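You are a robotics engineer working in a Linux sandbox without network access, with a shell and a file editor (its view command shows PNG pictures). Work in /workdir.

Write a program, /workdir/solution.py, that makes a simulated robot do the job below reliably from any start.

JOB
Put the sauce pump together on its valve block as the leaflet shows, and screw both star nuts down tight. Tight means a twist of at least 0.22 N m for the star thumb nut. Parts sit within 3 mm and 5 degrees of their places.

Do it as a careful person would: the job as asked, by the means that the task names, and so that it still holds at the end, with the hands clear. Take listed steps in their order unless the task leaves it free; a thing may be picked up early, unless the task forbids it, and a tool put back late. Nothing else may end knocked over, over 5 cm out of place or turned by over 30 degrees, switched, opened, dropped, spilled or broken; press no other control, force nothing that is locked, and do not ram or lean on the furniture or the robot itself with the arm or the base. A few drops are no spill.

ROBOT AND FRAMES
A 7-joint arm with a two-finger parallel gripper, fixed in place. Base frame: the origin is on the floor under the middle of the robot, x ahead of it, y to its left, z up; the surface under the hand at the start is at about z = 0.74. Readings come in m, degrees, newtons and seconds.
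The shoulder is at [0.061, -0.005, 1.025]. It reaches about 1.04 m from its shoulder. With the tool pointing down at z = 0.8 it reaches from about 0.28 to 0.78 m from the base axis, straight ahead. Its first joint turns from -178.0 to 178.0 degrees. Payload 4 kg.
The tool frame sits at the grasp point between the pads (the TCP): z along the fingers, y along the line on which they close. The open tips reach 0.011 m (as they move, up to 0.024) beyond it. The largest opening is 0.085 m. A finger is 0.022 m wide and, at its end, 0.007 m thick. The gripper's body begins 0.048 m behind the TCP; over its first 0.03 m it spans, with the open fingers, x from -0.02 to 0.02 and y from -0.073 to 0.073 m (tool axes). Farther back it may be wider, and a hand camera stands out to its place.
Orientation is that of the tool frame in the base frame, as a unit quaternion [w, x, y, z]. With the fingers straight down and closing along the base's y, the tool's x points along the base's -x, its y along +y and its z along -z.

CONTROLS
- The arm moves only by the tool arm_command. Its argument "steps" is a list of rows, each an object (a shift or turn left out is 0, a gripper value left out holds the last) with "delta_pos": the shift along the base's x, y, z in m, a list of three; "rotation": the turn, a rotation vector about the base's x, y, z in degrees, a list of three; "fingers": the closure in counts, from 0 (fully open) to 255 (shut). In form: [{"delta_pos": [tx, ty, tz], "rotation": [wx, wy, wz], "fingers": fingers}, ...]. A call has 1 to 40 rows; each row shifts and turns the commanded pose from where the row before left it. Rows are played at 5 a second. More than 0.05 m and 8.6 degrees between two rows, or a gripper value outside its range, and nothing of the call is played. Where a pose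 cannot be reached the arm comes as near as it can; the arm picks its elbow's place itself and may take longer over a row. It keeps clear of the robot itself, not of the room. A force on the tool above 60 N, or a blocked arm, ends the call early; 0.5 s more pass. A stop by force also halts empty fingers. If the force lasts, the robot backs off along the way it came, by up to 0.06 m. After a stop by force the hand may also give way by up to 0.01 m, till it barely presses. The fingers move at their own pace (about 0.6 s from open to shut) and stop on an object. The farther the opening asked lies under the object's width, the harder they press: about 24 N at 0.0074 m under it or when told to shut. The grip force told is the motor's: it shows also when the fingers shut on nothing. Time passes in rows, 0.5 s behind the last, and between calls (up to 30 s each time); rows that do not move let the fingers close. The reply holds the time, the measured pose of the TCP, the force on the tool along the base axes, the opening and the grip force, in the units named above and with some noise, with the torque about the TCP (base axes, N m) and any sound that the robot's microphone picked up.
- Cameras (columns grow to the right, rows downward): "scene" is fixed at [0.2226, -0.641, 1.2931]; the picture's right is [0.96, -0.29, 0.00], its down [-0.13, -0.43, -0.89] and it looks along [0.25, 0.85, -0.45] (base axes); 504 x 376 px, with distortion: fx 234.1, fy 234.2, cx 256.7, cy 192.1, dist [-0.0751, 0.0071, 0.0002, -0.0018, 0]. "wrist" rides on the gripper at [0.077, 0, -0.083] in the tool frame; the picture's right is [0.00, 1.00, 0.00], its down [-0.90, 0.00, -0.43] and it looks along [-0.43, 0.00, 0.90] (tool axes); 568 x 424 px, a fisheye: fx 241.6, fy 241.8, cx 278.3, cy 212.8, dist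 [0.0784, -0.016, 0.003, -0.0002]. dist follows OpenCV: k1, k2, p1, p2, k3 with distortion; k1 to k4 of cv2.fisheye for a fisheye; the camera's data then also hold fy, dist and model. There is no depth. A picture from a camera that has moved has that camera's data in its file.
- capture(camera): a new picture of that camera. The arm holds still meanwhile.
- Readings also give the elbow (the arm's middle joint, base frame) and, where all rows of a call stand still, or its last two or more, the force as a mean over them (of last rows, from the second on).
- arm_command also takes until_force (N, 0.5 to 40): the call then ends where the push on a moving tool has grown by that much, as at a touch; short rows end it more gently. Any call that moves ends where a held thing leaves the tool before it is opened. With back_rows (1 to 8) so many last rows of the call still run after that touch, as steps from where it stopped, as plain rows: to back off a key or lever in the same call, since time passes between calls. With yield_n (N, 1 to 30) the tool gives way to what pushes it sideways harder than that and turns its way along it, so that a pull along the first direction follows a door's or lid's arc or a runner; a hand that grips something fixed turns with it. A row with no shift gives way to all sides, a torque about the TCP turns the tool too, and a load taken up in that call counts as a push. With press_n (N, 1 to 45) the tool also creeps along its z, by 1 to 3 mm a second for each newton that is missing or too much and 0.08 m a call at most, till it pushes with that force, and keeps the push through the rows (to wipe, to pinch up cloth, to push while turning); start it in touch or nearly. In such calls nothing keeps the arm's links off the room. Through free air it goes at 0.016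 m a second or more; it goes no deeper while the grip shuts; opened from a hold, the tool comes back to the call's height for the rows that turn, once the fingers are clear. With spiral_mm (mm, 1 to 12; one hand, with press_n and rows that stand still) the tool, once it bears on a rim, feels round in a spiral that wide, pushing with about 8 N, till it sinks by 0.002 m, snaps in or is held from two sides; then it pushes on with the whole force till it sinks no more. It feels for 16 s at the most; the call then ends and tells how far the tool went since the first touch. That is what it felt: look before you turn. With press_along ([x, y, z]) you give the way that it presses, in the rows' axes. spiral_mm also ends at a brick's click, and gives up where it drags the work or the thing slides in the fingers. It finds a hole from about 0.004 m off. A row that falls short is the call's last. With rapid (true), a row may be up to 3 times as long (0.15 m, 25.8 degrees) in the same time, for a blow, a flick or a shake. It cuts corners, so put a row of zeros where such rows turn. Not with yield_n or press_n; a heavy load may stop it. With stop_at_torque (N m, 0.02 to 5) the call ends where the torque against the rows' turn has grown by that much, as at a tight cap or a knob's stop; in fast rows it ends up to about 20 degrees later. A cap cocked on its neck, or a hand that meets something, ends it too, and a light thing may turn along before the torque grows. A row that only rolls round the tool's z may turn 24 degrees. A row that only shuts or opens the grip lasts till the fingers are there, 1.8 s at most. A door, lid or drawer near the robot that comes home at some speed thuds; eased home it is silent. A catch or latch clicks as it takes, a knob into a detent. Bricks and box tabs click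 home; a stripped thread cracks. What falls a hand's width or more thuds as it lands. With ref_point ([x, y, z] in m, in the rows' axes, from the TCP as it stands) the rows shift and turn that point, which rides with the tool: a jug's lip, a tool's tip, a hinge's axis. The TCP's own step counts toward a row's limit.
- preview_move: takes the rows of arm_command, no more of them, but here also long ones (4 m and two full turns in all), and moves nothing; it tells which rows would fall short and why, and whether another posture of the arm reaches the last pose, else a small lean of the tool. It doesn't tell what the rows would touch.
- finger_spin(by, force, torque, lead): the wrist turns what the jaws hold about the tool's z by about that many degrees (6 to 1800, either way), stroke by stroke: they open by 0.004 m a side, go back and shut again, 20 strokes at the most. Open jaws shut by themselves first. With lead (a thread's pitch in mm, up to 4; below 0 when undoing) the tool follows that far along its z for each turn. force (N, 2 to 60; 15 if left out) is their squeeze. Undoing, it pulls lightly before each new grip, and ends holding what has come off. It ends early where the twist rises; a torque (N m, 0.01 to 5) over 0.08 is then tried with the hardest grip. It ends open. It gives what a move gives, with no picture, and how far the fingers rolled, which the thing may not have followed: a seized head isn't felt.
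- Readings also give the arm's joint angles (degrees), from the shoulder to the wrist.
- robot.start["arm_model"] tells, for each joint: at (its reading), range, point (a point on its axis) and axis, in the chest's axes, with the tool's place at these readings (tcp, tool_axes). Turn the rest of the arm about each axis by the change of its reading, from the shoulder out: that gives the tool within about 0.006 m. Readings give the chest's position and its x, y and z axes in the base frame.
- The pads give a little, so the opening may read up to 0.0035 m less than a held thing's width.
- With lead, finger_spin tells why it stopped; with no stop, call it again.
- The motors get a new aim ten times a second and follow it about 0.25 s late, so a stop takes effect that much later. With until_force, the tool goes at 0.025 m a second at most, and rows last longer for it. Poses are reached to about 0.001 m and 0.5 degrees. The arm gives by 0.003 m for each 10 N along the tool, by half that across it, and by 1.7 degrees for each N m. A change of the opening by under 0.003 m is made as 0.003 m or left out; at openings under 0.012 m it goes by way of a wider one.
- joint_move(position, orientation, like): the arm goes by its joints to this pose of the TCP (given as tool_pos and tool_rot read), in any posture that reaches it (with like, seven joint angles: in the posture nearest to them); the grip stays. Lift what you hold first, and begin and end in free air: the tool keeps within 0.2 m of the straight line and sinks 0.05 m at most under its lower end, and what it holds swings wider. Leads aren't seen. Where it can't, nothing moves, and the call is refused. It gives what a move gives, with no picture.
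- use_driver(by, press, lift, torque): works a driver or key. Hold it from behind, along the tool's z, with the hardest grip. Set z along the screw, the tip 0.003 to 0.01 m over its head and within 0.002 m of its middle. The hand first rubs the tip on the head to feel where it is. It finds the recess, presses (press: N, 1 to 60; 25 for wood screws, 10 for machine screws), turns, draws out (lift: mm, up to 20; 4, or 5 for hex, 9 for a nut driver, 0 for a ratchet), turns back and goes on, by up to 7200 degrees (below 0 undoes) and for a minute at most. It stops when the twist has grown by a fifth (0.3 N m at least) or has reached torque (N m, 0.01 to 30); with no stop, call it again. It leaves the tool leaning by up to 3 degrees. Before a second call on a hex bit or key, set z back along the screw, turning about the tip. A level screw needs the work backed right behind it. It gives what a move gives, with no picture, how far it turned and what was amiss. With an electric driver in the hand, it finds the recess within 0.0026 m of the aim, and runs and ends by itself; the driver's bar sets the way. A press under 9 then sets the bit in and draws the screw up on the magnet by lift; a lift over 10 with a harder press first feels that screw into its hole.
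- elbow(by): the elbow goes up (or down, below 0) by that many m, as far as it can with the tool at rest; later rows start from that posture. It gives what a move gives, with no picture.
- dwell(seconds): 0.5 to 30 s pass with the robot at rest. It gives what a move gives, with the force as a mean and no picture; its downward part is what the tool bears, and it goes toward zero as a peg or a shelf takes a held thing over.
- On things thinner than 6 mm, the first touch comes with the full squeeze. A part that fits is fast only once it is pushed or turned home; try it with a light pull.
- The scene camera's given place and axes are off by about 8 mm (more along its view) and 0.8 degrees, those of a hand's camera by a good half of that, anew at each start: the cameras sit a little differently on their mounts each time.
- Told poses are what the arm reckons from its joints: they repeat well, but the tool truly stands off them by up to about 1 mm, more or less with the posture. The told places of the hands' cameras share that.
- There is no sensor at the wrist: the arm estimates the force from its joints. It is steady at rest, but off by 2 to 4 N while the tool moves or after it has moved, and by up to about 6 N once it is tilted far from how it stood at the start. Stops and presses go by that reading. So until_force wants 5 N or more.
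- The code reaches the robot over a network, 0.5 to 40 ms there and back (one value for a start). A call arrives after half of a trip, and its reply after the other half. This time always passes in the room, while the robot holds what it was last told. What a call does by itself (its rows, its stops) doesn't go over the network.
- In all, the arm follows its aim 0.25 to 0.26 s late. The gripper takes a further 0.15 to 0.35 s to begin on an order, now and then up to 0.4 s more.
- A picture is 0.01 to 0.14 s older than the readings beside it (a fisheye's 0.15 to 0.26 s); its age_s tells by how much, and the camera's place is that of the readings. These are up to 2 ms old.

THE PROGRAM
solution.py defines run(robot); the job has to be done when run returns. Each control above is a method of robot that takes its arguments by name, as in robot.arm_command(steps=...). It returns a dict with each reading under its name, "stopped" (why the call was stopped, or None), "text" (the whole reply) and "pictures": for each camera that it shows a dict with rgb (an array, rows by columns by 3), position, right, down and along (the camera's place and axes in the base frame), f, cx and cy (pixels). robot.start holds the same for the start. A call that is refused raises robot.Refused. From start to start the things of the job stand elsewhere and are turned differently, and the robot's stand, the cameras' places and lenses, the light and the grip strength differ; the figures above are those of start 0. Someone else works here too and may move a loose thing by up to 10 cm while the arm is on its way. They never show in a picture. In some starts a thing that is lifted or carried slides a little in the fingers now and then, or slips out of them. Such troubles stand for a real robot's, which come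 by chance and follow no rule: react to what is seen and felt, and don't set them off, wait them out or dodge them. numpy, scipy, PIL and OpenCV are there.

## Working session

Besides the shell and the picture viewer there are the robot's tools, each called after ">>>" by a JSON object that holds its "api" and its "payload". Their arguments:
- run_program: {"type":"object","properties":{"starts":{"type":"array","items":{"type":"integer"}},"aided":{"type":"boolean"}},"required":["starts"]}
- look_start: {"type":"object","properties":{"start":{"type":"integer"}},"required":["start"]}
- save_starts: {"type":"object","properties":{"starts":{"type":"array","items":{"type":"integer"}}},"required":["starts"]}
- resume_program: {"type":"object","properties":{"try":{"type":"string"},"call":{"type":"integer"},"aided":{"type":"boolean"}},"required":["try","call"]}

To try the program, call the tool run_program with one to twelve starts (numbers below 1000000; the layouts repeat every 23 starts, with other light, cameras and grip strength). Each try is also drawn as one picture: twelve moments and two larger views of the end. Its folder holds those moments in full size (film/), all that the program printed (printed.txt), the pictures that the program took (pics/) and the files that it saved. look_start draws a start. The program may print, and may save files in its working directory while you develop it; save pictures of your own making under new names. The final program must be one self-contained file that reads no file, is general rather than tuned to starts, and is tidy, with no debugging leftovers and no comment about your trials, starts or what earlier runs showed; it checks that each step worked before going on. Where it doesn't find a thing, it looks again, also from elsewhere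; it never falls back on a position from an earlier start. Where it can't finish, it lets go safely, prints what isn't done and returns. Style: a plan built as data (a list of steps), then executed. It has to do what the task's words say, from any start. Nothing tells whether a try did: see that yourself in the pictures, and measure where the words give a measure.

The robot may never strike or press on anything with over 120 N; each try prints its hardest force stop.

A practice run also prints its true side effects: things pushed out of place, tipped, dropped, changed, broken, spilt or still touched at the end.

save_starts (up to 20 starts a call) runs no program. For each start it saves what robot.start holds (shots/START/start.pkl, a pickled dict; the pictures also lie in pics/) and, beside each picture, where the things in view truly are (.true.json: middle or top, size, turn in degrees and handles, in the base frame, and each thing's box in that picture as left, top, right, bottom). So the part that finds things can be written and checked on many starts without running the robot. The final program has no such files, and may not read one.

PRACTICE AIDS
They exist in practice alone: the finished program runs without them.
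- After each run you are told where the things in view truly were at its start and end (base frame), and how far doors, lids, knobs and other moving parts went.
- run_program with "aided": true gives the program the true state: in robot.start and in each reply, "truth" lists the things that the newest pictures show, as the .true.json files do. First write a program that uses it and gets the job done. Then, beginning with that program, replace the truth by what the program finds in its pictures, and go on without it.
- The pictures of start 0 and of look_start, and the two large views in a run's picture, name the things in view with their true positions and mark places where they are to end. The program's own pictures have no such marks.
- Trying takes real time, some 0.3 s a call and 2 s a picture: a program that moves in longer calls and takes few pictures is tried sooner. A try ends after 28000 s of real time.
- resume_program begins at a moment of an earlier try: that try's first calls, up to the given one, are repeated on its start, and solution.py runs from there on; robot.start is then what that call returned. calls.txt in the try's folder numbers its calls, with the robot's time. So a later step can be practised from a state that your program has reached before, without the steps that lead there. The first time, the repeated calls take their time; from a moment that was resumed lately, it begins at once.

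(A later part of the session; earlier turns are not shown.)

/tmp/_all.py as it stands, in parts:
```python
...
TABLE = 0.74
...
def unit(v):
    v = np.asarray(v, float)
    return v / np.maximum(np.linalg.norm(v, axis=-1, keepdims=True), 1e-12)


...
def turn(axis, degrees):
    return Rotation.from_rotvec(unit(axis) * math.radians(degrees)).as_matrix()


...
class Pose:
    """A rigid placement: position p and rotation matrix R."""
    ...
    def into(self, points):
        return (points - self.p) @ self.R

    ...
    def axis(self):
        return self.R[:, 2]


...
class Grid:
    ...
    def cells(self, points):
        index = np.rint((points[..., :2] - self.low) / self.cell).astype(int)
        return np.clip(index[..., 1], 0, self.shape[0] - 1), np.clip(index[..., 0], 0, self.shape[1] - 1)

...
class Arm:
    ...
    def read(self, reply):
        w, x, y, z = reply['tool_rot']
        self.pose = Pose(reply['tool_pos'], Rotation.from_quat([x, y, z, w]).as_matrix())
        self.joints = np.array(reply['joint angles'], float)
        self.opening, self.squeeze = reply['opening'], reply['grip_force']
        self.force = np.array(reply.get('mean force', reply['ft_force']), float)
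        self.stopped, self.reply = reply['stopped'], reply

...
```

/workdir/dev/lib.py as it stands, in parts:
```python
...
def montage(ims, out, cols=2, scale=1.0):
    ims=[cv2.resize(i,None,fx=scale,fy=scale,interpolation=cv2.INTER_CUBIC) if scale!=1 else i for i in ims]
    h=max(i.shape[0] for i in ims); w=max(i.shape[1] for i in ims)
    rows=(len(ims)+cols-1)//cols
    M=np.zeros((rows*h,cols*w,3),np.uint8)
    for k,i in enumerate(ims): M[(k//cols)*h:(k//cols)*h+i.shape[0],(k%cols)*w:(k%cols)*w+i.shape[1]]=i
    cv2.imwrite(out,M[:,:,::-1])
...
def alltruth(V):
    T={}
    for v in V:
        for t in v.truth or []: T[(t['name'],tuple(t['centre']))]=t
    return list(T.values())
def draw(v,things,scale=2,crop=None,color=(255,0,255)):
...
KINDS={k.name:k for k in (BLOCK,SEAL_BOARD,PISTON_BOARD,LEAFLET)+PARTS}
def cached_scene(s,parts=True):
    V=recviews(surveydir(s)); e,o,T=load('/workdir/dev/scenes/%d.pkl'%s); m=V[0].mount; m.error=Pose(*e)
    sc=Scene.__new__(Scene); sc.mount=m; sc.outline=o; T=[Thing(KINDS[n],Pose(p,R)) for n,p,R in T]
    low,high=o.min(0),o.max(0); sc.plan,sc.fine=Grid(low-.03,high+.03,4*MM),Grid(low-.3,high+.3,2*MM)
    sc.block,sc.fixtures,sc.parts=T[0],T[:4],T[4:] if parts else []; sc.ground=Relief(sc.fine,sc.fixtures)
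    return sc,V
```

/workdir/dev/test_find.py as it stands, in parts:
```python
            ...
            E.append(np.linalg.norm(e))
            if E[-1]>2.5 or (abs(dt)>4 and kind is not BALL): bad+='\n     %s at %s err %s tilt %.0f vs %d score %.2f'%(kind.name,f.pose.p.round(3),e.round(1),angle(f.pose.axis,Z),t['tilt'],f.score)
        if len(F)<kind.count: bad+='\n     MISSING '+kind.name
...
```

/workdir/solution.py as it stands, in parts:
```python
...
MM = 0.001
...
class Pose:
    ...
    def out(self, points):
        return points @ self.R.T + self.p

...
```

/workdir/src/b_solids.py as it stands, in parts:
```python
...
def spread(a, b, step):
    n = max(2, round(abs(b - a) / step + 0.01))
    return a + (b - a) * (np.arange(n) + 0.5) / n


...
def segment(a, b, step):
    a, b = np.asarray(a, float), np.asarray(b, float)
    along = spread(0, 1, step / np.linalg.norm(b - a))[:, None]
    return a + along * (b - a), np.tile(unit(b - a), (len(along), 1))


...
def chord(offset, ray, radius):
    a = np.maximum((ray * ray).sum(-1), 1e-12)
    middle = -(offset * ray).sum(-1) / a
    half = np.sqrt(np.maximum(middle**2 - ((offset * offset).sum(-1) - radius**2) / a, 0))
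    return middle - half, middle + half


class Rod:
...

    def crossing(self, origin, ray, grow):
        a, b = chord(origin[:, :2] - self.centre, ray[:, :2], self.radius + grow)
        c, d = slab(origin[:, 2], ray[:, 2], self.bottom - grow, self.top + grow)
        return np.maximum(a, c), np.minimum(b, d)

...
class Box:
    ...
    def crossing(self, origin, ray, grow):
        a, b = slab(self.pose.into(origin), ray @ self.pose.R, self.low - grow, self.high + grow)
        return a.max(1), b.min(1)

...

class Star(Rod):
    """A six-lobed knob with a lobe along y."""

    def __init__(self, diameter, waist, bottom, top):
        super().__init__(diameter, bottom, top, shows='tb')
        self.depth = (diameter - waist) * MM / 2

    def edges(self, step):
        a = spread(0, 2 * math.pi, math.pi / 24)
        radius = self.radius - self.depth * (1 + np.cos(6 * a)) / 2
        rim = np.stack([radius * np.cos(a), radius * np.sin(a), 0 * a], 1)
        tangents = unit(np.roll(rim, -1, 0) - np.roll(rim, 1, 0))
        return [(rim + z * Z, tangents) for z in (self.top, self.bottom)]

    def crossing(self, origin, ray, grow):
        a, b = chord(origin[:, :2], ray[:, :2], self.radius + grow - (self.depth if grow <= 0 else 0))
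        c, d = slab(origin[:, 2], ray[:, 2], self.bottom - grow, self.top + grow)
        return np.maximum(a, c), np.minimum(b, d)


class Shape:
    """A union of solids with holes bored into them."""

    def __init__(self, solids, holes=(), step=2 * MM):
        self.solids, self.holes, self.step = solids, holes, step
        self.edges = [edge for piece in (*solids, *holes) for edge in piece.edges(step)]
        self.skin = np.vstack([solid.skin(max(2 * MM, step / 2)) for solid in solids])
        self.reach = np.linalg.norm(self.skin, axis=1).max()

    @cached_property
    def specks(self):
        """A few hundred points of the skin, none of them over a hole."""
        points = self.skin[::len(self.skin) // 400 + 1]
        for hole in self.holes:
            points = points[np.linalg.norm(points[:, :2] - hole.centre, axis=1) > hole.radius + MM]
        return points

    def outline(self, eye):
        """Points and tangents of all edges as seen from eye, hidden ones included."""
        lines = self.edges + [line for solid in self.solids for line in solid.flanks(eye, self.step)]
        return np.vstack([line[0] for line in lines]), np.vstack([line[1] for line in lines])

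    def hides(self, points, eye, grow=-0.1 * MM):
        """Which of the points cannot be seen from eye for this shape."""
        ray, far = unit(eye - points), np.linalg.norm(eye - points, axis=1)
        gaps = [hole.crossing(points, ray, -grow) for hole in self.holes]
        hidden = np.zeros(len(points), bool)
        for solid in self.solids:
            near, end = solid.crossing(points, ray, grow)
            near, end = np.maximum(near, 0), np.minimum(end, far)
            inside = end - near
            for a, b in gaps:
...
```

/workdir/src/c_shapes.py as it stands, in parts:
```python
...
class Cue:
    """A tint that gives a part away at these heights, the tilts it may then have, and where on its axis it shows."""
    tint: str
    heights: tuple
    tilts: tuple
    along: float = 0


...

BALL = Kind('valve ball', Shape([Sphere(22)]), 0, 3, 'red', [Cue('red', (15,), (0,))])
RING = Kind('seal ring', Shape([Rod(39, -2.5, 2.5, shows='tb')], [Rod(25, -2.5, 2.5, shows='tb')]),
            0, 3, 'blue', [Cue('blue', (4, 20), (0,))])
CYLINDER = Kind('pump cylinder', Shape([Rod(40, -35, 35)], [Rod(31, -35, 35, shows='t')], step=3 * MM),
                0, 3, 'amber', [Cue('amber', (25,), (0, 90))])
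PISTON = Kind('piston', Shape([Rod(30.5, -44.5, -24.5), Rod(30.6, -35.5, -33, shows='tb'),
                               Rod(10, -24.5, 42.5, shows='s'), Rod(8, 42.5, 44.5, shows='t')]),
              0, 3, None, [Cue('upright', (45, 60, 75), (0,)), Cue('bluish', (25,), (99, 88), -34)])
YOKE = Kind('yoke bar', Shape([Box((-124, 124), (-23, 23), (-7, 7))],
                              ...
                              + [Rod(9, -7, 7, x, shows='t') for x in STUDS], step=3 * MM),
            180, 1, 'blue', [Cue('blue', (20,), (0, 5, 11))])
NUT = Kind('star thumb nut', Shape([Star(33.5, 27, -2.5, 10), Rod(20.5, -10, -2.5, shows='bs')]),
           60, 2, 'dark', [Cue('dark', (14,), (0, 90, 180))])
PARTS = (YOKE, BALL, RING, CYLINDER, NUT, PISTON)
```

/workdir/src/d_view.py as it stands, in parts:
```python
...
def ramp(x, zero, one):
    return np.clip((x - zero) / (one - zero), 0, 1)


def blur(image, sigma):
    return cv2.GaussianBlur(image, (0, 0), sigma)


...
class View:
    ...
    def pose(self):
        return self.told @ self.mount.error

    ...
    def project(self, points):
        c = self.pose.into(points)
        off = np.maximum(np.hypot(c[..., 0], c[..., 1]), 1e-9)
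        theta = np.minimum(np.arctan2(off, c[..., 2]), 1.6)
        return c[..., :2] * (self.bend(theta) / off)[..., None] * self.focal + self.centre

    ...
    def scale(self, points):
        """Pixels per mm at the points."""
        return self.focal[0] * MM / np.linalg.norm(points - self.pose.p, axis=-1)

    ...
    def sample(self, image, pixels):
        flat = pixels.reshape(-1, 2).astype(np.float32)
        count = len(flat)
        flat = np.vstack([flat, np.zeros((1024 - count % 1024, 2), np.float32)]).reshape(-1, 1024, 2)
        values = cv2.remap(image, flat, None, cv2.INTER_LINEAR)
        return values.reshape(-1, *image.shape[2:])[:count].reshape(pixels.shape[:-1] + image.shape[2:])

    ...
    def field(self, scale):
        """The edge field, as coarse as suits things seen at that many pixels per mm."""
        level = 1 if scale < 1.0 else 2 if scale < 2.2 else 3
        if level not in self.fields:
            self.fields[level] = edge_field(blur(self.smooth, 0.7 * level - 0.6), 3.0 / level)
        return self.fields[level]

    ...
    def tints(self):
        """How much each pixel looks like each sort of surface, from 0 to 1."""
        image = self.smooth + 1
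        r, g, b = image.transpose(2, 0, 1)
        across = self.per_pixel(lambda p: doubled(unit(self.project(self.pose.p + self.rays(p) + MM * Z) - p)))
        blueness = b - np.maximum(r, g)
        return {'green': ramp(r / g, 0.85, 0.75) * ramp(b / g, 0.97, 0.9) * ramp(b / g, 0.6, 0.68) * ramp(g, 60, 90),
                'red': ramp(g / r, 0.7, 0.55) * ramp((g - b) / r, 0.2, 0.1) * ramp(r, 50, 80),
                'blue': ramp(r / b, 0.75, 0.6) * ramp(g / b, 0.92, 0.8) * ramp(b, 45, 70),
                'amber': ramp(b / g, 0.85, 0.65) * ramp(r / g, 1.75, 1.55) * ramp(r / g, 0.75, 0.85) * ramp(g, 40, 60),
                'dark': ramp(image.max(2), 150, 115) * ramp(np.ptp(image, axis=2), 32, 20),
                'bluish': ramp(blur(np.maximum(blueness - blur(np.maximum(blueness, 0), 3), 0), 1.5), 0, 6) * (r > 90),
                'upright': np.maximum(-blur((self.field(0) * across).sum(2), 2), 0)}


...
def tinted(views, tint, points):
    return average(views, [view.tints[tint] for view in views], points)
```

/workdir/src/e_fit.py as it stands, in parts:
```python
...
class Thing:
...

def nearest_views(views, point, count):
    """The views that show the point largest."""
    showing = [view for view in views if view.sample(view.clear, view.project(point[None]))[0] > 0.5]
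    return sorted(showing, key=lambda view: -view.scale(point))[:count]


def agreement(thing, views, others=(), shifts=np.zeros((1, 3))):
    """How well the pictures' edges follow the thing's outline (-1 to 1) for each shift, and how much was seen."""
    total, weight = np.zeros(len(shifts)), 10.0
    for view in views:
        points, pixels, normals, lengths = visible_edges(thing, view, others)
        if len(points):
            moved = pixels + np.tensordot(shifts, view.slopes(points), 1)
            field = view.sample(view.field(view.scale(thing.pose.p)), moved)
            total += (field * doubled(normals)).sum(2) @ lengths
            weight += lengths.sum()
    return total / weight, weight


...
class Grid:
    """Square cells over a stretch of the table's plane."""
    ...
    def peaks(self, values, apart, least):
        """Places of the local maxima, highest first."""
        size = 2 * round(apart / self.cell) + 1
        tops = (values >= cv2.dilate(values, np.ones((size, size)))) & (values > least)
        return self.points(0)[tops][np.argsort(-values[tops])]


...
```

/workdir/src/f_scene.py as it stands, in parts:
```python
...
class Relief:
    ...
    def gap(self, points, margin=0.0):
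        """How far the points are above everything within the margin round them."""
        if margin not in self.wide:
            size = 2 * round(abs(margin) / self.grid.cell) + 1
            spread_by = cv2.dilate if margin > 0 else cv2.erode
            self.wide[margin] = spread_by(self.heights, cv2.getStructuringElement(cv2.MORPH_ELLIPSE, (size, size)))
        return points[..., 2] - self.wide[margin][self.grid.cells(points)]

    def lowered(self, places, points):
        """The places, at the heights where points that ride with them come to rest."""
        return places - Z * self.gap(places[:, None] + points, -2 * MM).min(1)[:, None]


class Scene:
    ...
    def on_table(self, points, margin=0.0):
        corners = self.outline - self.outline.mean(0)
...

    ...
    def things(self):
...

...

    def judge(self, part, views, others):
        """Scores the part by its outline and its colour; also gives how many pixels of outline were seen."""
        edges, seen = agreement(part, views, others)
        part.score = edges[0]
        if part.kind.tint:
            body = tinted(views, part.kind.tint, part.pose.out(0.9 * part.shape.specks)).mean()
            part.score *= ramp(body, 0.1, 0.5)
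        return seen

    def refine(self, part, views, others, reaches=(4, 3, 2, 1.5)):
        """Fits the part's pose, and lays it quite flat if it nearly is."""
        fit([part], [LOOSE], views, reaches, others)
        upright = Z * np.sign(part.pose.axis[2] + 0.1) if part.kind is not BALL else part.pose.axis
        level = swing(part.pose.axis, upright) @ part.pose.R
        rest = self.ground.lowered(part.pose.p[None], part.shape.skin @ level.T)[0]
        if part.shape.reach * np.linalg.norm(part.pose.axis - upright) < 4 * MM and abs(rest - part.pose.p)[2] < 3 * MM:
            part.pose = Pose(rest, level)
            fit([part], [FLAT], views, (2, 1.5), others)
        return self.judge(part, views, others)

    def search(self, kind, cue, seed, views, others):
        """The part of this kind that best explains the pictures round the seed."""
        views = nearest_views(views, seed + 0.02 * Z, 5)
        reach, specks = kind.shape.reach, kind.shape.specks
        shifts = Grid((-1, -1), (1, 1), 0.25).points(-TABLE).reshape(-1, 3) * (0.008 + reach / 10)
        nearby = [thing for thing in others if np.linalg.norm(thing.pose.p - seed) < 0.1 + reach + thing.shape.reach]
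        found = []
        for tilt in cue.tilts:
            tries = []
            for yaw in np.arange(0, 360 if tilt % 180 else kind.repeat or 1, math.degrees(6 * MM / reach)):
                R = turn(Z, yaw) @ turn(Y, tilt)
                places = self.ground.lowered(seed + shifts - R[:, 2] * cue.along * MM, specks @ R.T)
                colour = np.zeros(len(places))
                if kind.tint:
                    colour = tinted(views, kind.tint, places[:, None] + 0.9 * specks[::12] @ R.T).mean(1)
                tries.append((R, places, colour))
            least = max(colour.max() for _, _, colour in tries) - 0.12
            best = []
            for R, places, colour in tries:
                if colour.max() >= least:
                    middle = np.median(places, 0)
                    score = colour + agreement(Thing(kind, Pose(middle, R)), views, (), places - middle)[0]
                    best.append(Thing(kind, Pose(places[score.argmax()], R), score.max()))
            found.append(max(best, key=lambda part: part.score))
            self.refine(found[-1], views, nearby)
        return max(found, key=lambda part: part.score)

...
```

View /workdir/view/a.png

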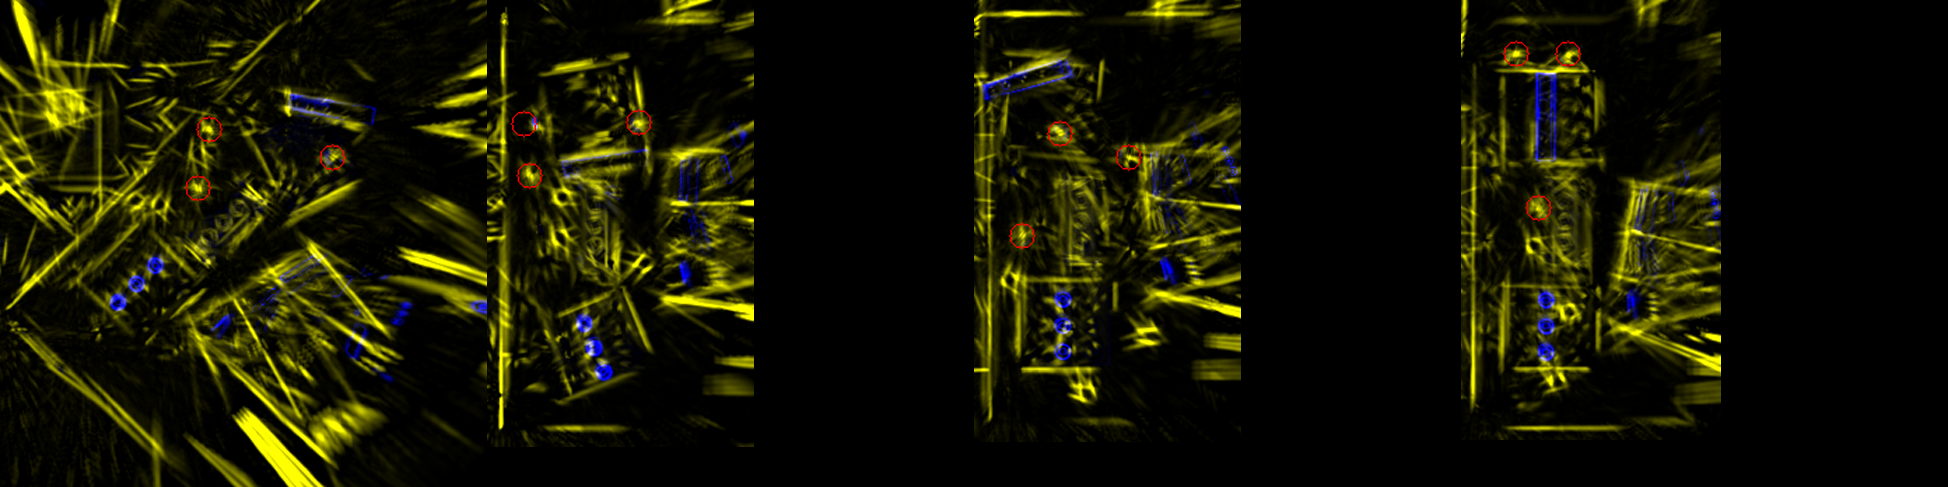

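View /workdir/view/b.png

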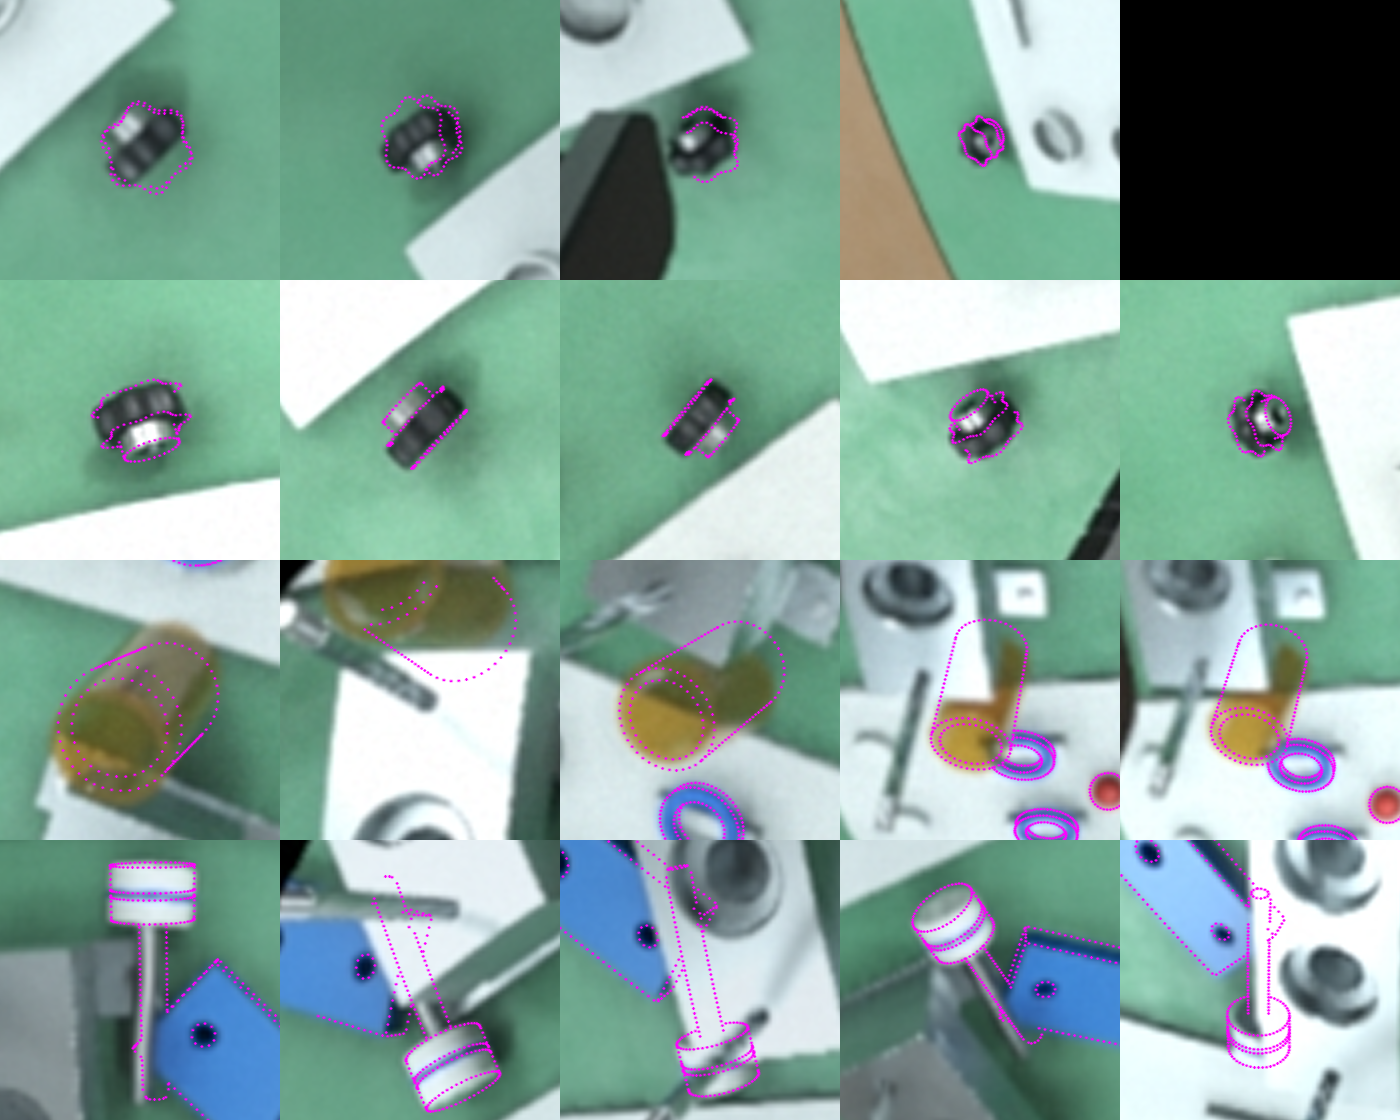

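```bash
cd /workdir && python3 - <<'EOF'
def sub(f,*pairs):
    s=open(f).read()
    for a,b in pairs:
        assert a in s,(f,a); s=s.replace(a,b)
    open(f,'w').write(s)
open('/workdir/dev/sub.py','w').write('''def sub(f,*pairs):
    f='/workdir/src/'+f if '/' not in f else f
    s=open(f).read()
    for a,b in pairs:
        assert s.count(a)==1,(f,s.count(a),a); s=s.replace(a,b)
    open(f,'w').write(s)
def between_(f,a,b,new):
    f='/workdir/src/'+f if '/' not in f else f
    s=open(f).read(); i=s.index(a); j=s.index(b,i) if b else len(s)
    open(f,'w').write(s[:i]+new+s[j:])
''')
exec(open('/workdir/dev/sub.py').read())
between_('b_solids.py','class Star(Rod):','    def crossing(self, origin, ray, grow):\n        a, b = chord(origin[:, :2], ray','''class Star(Rod):
    """A six-lobed knob with a lobe along y."""

    def __init__(self, diameter, waist, bottom, top):
        super().__init__(diameter, bottom, top)
        self.depth = (diameter - waist) * MM / 2
        a = spread(0, 2 * math.pi, math.pi / 24)
        self.rim = (self.radius - self.depth * (1 + np.cos(6 * a)) / 2)[:, None] * np.c_[np.cos(a), np.sin(a), 0 * a]

    def edges(self, step):
        tangents = unit(np.roll(self.rim, -1, 0) - np.roll(self.rim, 1, 0))
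        return [(self.rim + z * Z, tangents) for z in (self.top, self.bottom)]

    def flanks(self, eye, step):
        aside = unit(self.rim - eye) @ np.cross(Z, eye)
        return [segment(foot + self.bottom * Z, foot + self.top * Z, step)
                for foot in self.rim[[aside.argmin(), aside.argmax()]]]

    def skin(self, step):
        heights = np.linspace(self.bottom, self.top, 2 + int((self.top - self.bottom) / step))
        return np.vstack([self.rim + z * Z for z in heights]
                         + [self.rim * share + z * Z for share in np.arange(0.1, 1, 0.12) for z in heights[[0, -1]]])

''')
between_('b_solids.py','    @cached_property\n    def specks','    def outline(self, eye):','''    @cached_property
    def specks(self):
        """A few hundred points of the skin."""
        return self.skin[::len(self.skin) // 400 + 1]

    @cached_property
    def core(self):
        """A few dozen points just under the skin of the first solid."""
        points = self.solids[0].skin(2 * MM)
        for hole in self.holes:
            points = points[np.linalg.norm(points[:, :2] - hole.centre, axis=1) > hole.radius + MM]
        points = points[np.linspace(0, len(points) - 1, 41).astype(int)]
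        return 0.9 * points + 0.1 * points.mean(0)

''')
sub('c_shapes.py',
('''    """A tint that gives a part away at these heights, the tilts it may then have, and where on its axis it shows."""
    tint: str
    heights: tuple
''','''    """Tints that give a part away (with their heights), the tilts it may then have, and where on its axis."""
    tints: dict
'''),
("Cue('red', (15,), (0,))","Cue({'red': (15,)}, (0,))"),("Cue('blue', (4, 20), (0,))","Cue({'blue': (4, 20)}, (0,))"),
("Cue('amber', (25,), (0, 90))","Cue({'amber': (25,)}, (0, 13, 90))"),
("0, 3, None, [Cue('upright', (45, 60, 75), (0,)), Cue('bluish', (25,), (99, 88), -34)])",
 "0, 3, 'pale', [Cue({'upright': (45, 60, 75), 'pale': (18,)}, (0,)),\n                             Cue({'bluish': (25,), 'pale': (18,)}, (99, 92, 85), -34)])"),
("Cue('blue', (20,), (0, 5, 11))","Cue({'blue': (20,)}, (0, 5, 11))"),("Cue('dark', (14,), (0, 90, 180))","Cue({'dark': (14,)}, (0, 90, 180))"))
sub('d_view.py',
("                'bluish':","                'pale': ramp(image.min(2), 125, 165) * ramp(np.ptp(image, axis=2), 60, 40),\n                'bluish':"),
("np.maximum(-blur((self.field(0) * across).sum(2), 2), 0)}","-blur((self.field(0) * across).sum(2), 2)}"))
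between_('e_fit.py','def nearest_views','def agreement','''def nearest_views(views, point, count, others=()):
    """The views that show the point largest, hidden neither by the hand nor by the other things."""
    showing = [view for view in views if view.sample(view.clear, view.project(point[None]))[0] > 0.5 and not any(
        other.shape.hides(other.pose.into(point[None]), other.pose.into(view.pose.p))[0] for other in others)]
    return sorted(showing, key=lambda view: -view.scale(point))[:count]


''')
between_('f_scene.py','    def judge','    def refine','''    def judge(self, part, views, others):
        """Scores the part by its outline and its colour; gives how many pixels of outline were seen."""
        edges, seen = agreement(part, views, others)
        body = part.pose.out(part.shape.core)
        colour = tinted(nearest_views(views, body.mean(0), 9, self.fixtures) or views, part.kind.tint, body).mean()
        part.score = edges[0] * ramp(colour, 0.1, 0.5)
        return seen

''')
between_('f_scene.py','    def search',None,'''    def search(self, kind, cue, seed, views):
        """The part of this kind that best explains the pictures round the seed."""
        views = nearest_views(views, seed + 0.025 * Z, 5, self.fixtures) or views
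        shape = kind.shape
        shifts = Grid((-1, -1), (1, 1), 0.25).points(-TABLE).reshape(-1, 3) * (0.008 + shape.reach / 10)
        nearby = [thing for thing in self.things
                  if np.linalg.norm(thing.pose.p - seed) < 0.1 + shape.reach + thing.shape.reach]
        found = []
        for tilt in cue.tilts:
            tries = []
            for yaw in np.arange(0, 360 if tilt % 180 else kind.repeat or 1, math.degrees(6 * MM / shape.reach)):
                R = turn(Z, yaw) @ turn(Y, tilt)
                places = self.ground.lowered(seed + shifts - R[:, 2] * cue.along * MM, shape.specks @ R.T)
                tries.append((R, places, tinted(views, kind.tint, places[:, None] + shape.core @ R.T).mean(1)))
            least = max(colour.max() for _, _, colour in tries) - 0.12
            best = []
            for R, places, colour in tries:
                if colour.max() >= least:
                    middle = np.median(places, 0)
                    score = colour + agreement(Thing(kind, Pose(middle, R)), views, (), places - middle)[0]
                    best.append(Thing(kind, Pose(places[score.argmax()], R), score.max()))
            found.append(max(best, key=lambda part: part.score))
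            self.refine(found[-1], views, nearby)
        return max(found, key=lambda part: part.score)

    def find(self, kind, views, count, near=None):
        """Up to count parts of the kind that aren't on the list yet, anywhere or near a place."""
        places, relief = self.plan.points(0), self.relief()
        allowed = self.on_table(places) & (self.ground.gap(places + 0.07 * Z) > 0)
        if near is not None:
            allowed &= np.linalg.norm((places - near)[..., :2], axis=2) < 0.16
        seeds = []
        for cue in kind.cues:
            shown = np.float32(allowed & (relief.gap(places + 0.022 * Z, 4 * MM) > 0))
            for tint, heights in cue.tints.items():
                shown[allowed] *= np.mean([tinted(views, tint, places[allowed] + h * MM * Z) for h in heights], 0)
            shown = blur(shown, (3 * MM if kind is PISTON else 0.6 * kind.shape.reach) / self.plan.cell)
            seeds += [(rank, cue, seed) for rank, seed in enumerate(self.plan.peaks(shown, 0.015, 0.05)[:count + 6])]
        found = []
        for _, cue, seed in sorted(seeds, key=lambda entry: entry[0]):
            if sum(part.score > 0.55 for part in found) >= count:
                break
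            part = self.search(kind, cue, seed, views)
            if part.score > 0.35 and (relief.gap(part.pose.out(part.shape.core)) < -MM).mean() < 0.4:
                twins = [other for other in found if np.linalg.norm(other.pose.p - part.pose.p) < 0.02]
                found = [other for other in found if other not in twins]
                found.append(max(twins + [part], key=lambda part: part.score))
        return sorted(found, key=lambda part: -part.score)[:count]


''')
sub('dev/test_find.py',("E[-1]>2.5","E[-1]>4"))
EOF
export OMP_NUM_THREADS=1 OPENBLAS_NUM_THREADS=1; (python3 dev/test_find.py $(seq 23 34) > /tmp/o1 2>&1 & python3 dev/test_find.py $(seq 35 45) > /tmp/o2 2>&1; wait); cat /tmp/o1 /tmp/o2
```

```text
23 leaf 0.95 0mm  bar 0.89 bal 0.79 rin 0.73 cyl 0.72 nut 0.70 pis 0.71 4+10s 
24 leaf 0.97 1mm  bar 0.88 bal 0.85 rin 0.84 cyl 0.74 nut 0.69 pis 0.49 7+13s 
25 leaf 0.95 1mm  bar 0.87 bal 0.82 rin 0.78 cyl 0.71 nut 0.68 pis 0.74 4+11s 
26 leaf 0.96 1mm  bar 0.87 bal 0.85 rin 0.80 cyl 0.74 nut 0.57 pis 0.75 5+10s 
27 leaf 0.96 1mm  bar 0.91 bal 0.86 rin 0.78 cyl 0.70 nut 0.74 pis 0.57 4+7s 
28 leaf 0.95 1mm  bar 0.90 bal 0.87 rin 0.84 cyl 0.69 nut 0.69 pis 0.75 4+9s 
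29 leaf 0.95 1mm  bar 0.90 bal 0.80 rin 0.80 cyl 0.72 nut 0.69 pis 0.47 4+14s 
     piston at [1.051 0.357 0.785] err [313.  314.2   0.5] tilt 0 vs 0 score 0.47
30 leaf 0.96 2mm  bar 0.91 bal 0.85 rin 0.81 cyl 0.41 nut 0.61 pis 0.68 4+16s 
     MISSING piston
31 leaf 0.95 1mm  bar 0.87 bal 0.78 rin 0.85 cyl 0.75 nut 0.68 pis 0.58 4+12s 
32 leaf 0.96 1mm  bar 0.88 bal 0.85 rin 0.85 cyl 0.73 nut 0.70 pis 0.59 6+11s 
33 leaf 0.95 2mm  bar 0.89 bal 0.87 rin 0.81 cyl 0.74 nut 0.70 pis 0.53 4+12s 
34 leaf 0.92 0mm  bar 0.90 bal 0.83 rin 0.79 cyl 0.70 nut 0.68 pis 0.65 4+9s 
35 leaf 0.97 2mm  bar 0.90 bal 0.88 rin 0.82 cyl 0.73 nut 0.36 pis 0.51 5+15s 
     star thumb nut at [ 0.574 -0.391  0.75 ] err [-0.3 -2.5 -5. ] tilt 0 vs 90 score 0.36
36 leaf 0.96 2mm  bar 0.90 bal 0.87 rin 0.83 cyl 0.69 nut 0.66 pis 0.54 6+16s 
37 leaf 0.97 1mm  bar 0.88 bal 0.85 rin 0.83 cyl 0.67 nut 0.72 pis 0.61 7+12s 
     piston at [0.94  0.506 0.754] err [344.9 177.2 -29.6] tilt 92 vs 0 score 0.61
38 leaf 0.92 4mm  bar 0.87 bal 0.85 rin 0.83 cyl 0.67 nut 0.65 pis 0.57 4+13s 
     piston at [ 0.759 -0.237  0.755] err [ 2.7 -1.5  3.7] tilt 92 vs 99 score 0.58
     MISSING piston
39 leaf 0.94 1mm  bar 0.92 bal 0.88 rin 0.81 cyl 0.68 nut 0.69 pis 0.60 4+16s 
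     MISSING piston
40 leaf 0.97 2mm  bar 0.88 bal 0.85 rin 0.81 cyl 0.76 nut 0.72 pis 0.60 4+9s 
41 leaf 0.97 2mm  bar 0.89 bal 0.89 rin 0.82 cyl 0.75 nut 0.70 pis 0.69 4+9s 
42 leaf 0.95 3mm  bar 0.87 bal 0.82 rin 0.81 cyl 0.73 nut 0.70 pis 0.51 5+15s 
43 leaf 0.96 1mm  bar 0.92 bal 0.60 rin 0.78 cyl 0.74 nut 0.65 pis 0.65 3+10s 
44 leaf 0.97 1mm  bar 0.87 bal 0.87 rin 0.82 cyl 0.73 nut 0.60 pis 0.46 4+12s 
     piston at [ 0.989 -0.272  0.785] err [ 318.7 -221.6    0.5] tilt 0 vs 0 score 0.46
45 leaf 0.97 1mm  bar 0.89 bal 0.82 rin 0.82 cyl 0.66 nut 0.39 pis 0.49 4+14s 
```

```bash
cd /workdir && cat > /tmp/a.py <<'EOF'
exec(open('/workdir/dev/lib.py').read())
ims=[]
for s,name in ((30,'piston'),(38,'piston'),(39,'piston'),(29,'piston'),(44,'piston'),(37,'piston'),(35,'star thumb nut')):
    sc,V=cached_scene(s); kind=KINDS[name]; T=[t for t in alltruth(V) if t['name']==name]
    t=max(T,key=lambda t:min(np.linalg.norm(p.pose.p-t['centre']) for p in sc.parts)); c=np.array(t['centre'])
    sc.parts=[p for p in sc.parts if p.kind is not kind]
    seed=np.array([*c[:2],TABLE]); p=sc.search(kind,kind.cues[0],seed,V)
    cue=kind.cues[0]; P=sc.plan.points(0); sh=np.ones(sc.plan.shape,np.float32)
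    for tint,hs in cue.tints.items(): sh*=np.mean([tinted(V,tint,P+h*MM*Z) for h in hs],0)
    sh=blur(sh*sc.on_table(P)*(sc.ground.gap(P+.07*Z)>0)*(sc.relief().gap(P+.022*Z,4*MM)>0),.75); pk=sc.plan.peaks(sh,.015,.05); d=np.linalg.norm(pk-seed,axis=1)
    print(s,c,p.pose.p,'score %.2f'%p.score,'rank',d.argmin(),'d %.3f'%d.min(),sh[sc.plan.cells(pk[d.argmin()])],pk[:d.argmin(),:2].round(2).tolist()[:12])
    vs=nearest_views(V,c,5,sc.fixtures); ims+=[draw(v,[p],3,(c,(40,35))) for v in vs]+[np.zeros((9,9,3),np.uint8)]*(5-len(vs))
montage(ims,'view/b.png',cols=5)
EOF
python3 /tmp/a.py
```

```text
30 [ 0.174 -0.56   0.784] [ 0.1732 -0.5601  0.7845] score 0.72 rank 15 d 0.004 0.26354778 [[-0.21, -0.51], [-0.21, -0.48], [-0.21, -0.41], [-0.18, -0.27], [-0.18, -0.65], [-0.02, -0.9], [0.04, -0.53], [-0.09, -0.9], [0.0, -0.44], [0.08, -0.69], [-0.07, -0.79], [0.63, -0.42]]
38 [ 0.597 -0.041  0.784] [ 0.5984 -0.0421  0.7845] score 0.63 rank 28 d 0.005 0.15038812 [[0.55, -0.26], [1.05, 0.02], [1.01, 0.02], [1.03, -0.28], [1.0, -0.28], [1.05, -0.24], [0.55, -0.37], [0.82, -0.22], [0.62, 0.16], [1.05, -0.51], [0.81, -0.36], [0.71, -0.24]]
39 [0.649 0.092 0.784] [0.6488 0.0929 0.7845] score 0.75 rank 15 d 0.002 0.20133586 [[0.43, -0.03], [0.29, 0.45], [0.31, 0.53], [0.28, 0.51], [0.71, -0.19], [0.42, 0.64], [0.9, 0.15], [0.87, -0.02], [0.89, 0.22], [0.87, 0.35], [0.87, 0.15], [0.91, 0.45]]
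29 [0.738 0.043 0.784] [0.7381 0.0425 0.7845] score 0.70 rank 8 d 0.004 0.28232574 [[1.06, 0.06], [0.46, -0.19], [1.0, 0.36], [1.04, 0.37], [0.79, 0.32], [0.63, -0.1], [0.83, 0.06], [1.05, 0.11]]
44 [ 0.542 -0.071  0.784] [ 0.541  -0.071   0.7845] score 0.67 rank 13 d 0.004 0.18692462 [[0.53, -0.41], [0.81, -0.14], [0.66, -0.05], [0.66, -0.31], [0.88, 0.15], [0.81, -0.27], [0.81, 0.13], [0.77, -0.28], [0.87, -0.29], [0.54, 0.35], [0.67, -0.27], [0.98, -0.13]]
37 [0.595 0.329 0.784] [0.5952 0.3292 0.7845] score 0.73 rank 11 d 0.010 0.25071555 [[0.88, 0.45], [0.91, 0.47], [0.72, 0.7], [0.56, 0.19], [0.78, 0.37], [0.57, -0.02], [0.68, 0.45], [0.58, 0.55], [0.72, 0.25], [0.3, 0.57], [0.3, 0.52]]
35 [ 0.574 -0.388  0.755] [ 0.5741 -0.3865  0.7539] score 0.36 rank 0 d 0.008 0.9541218 []
```

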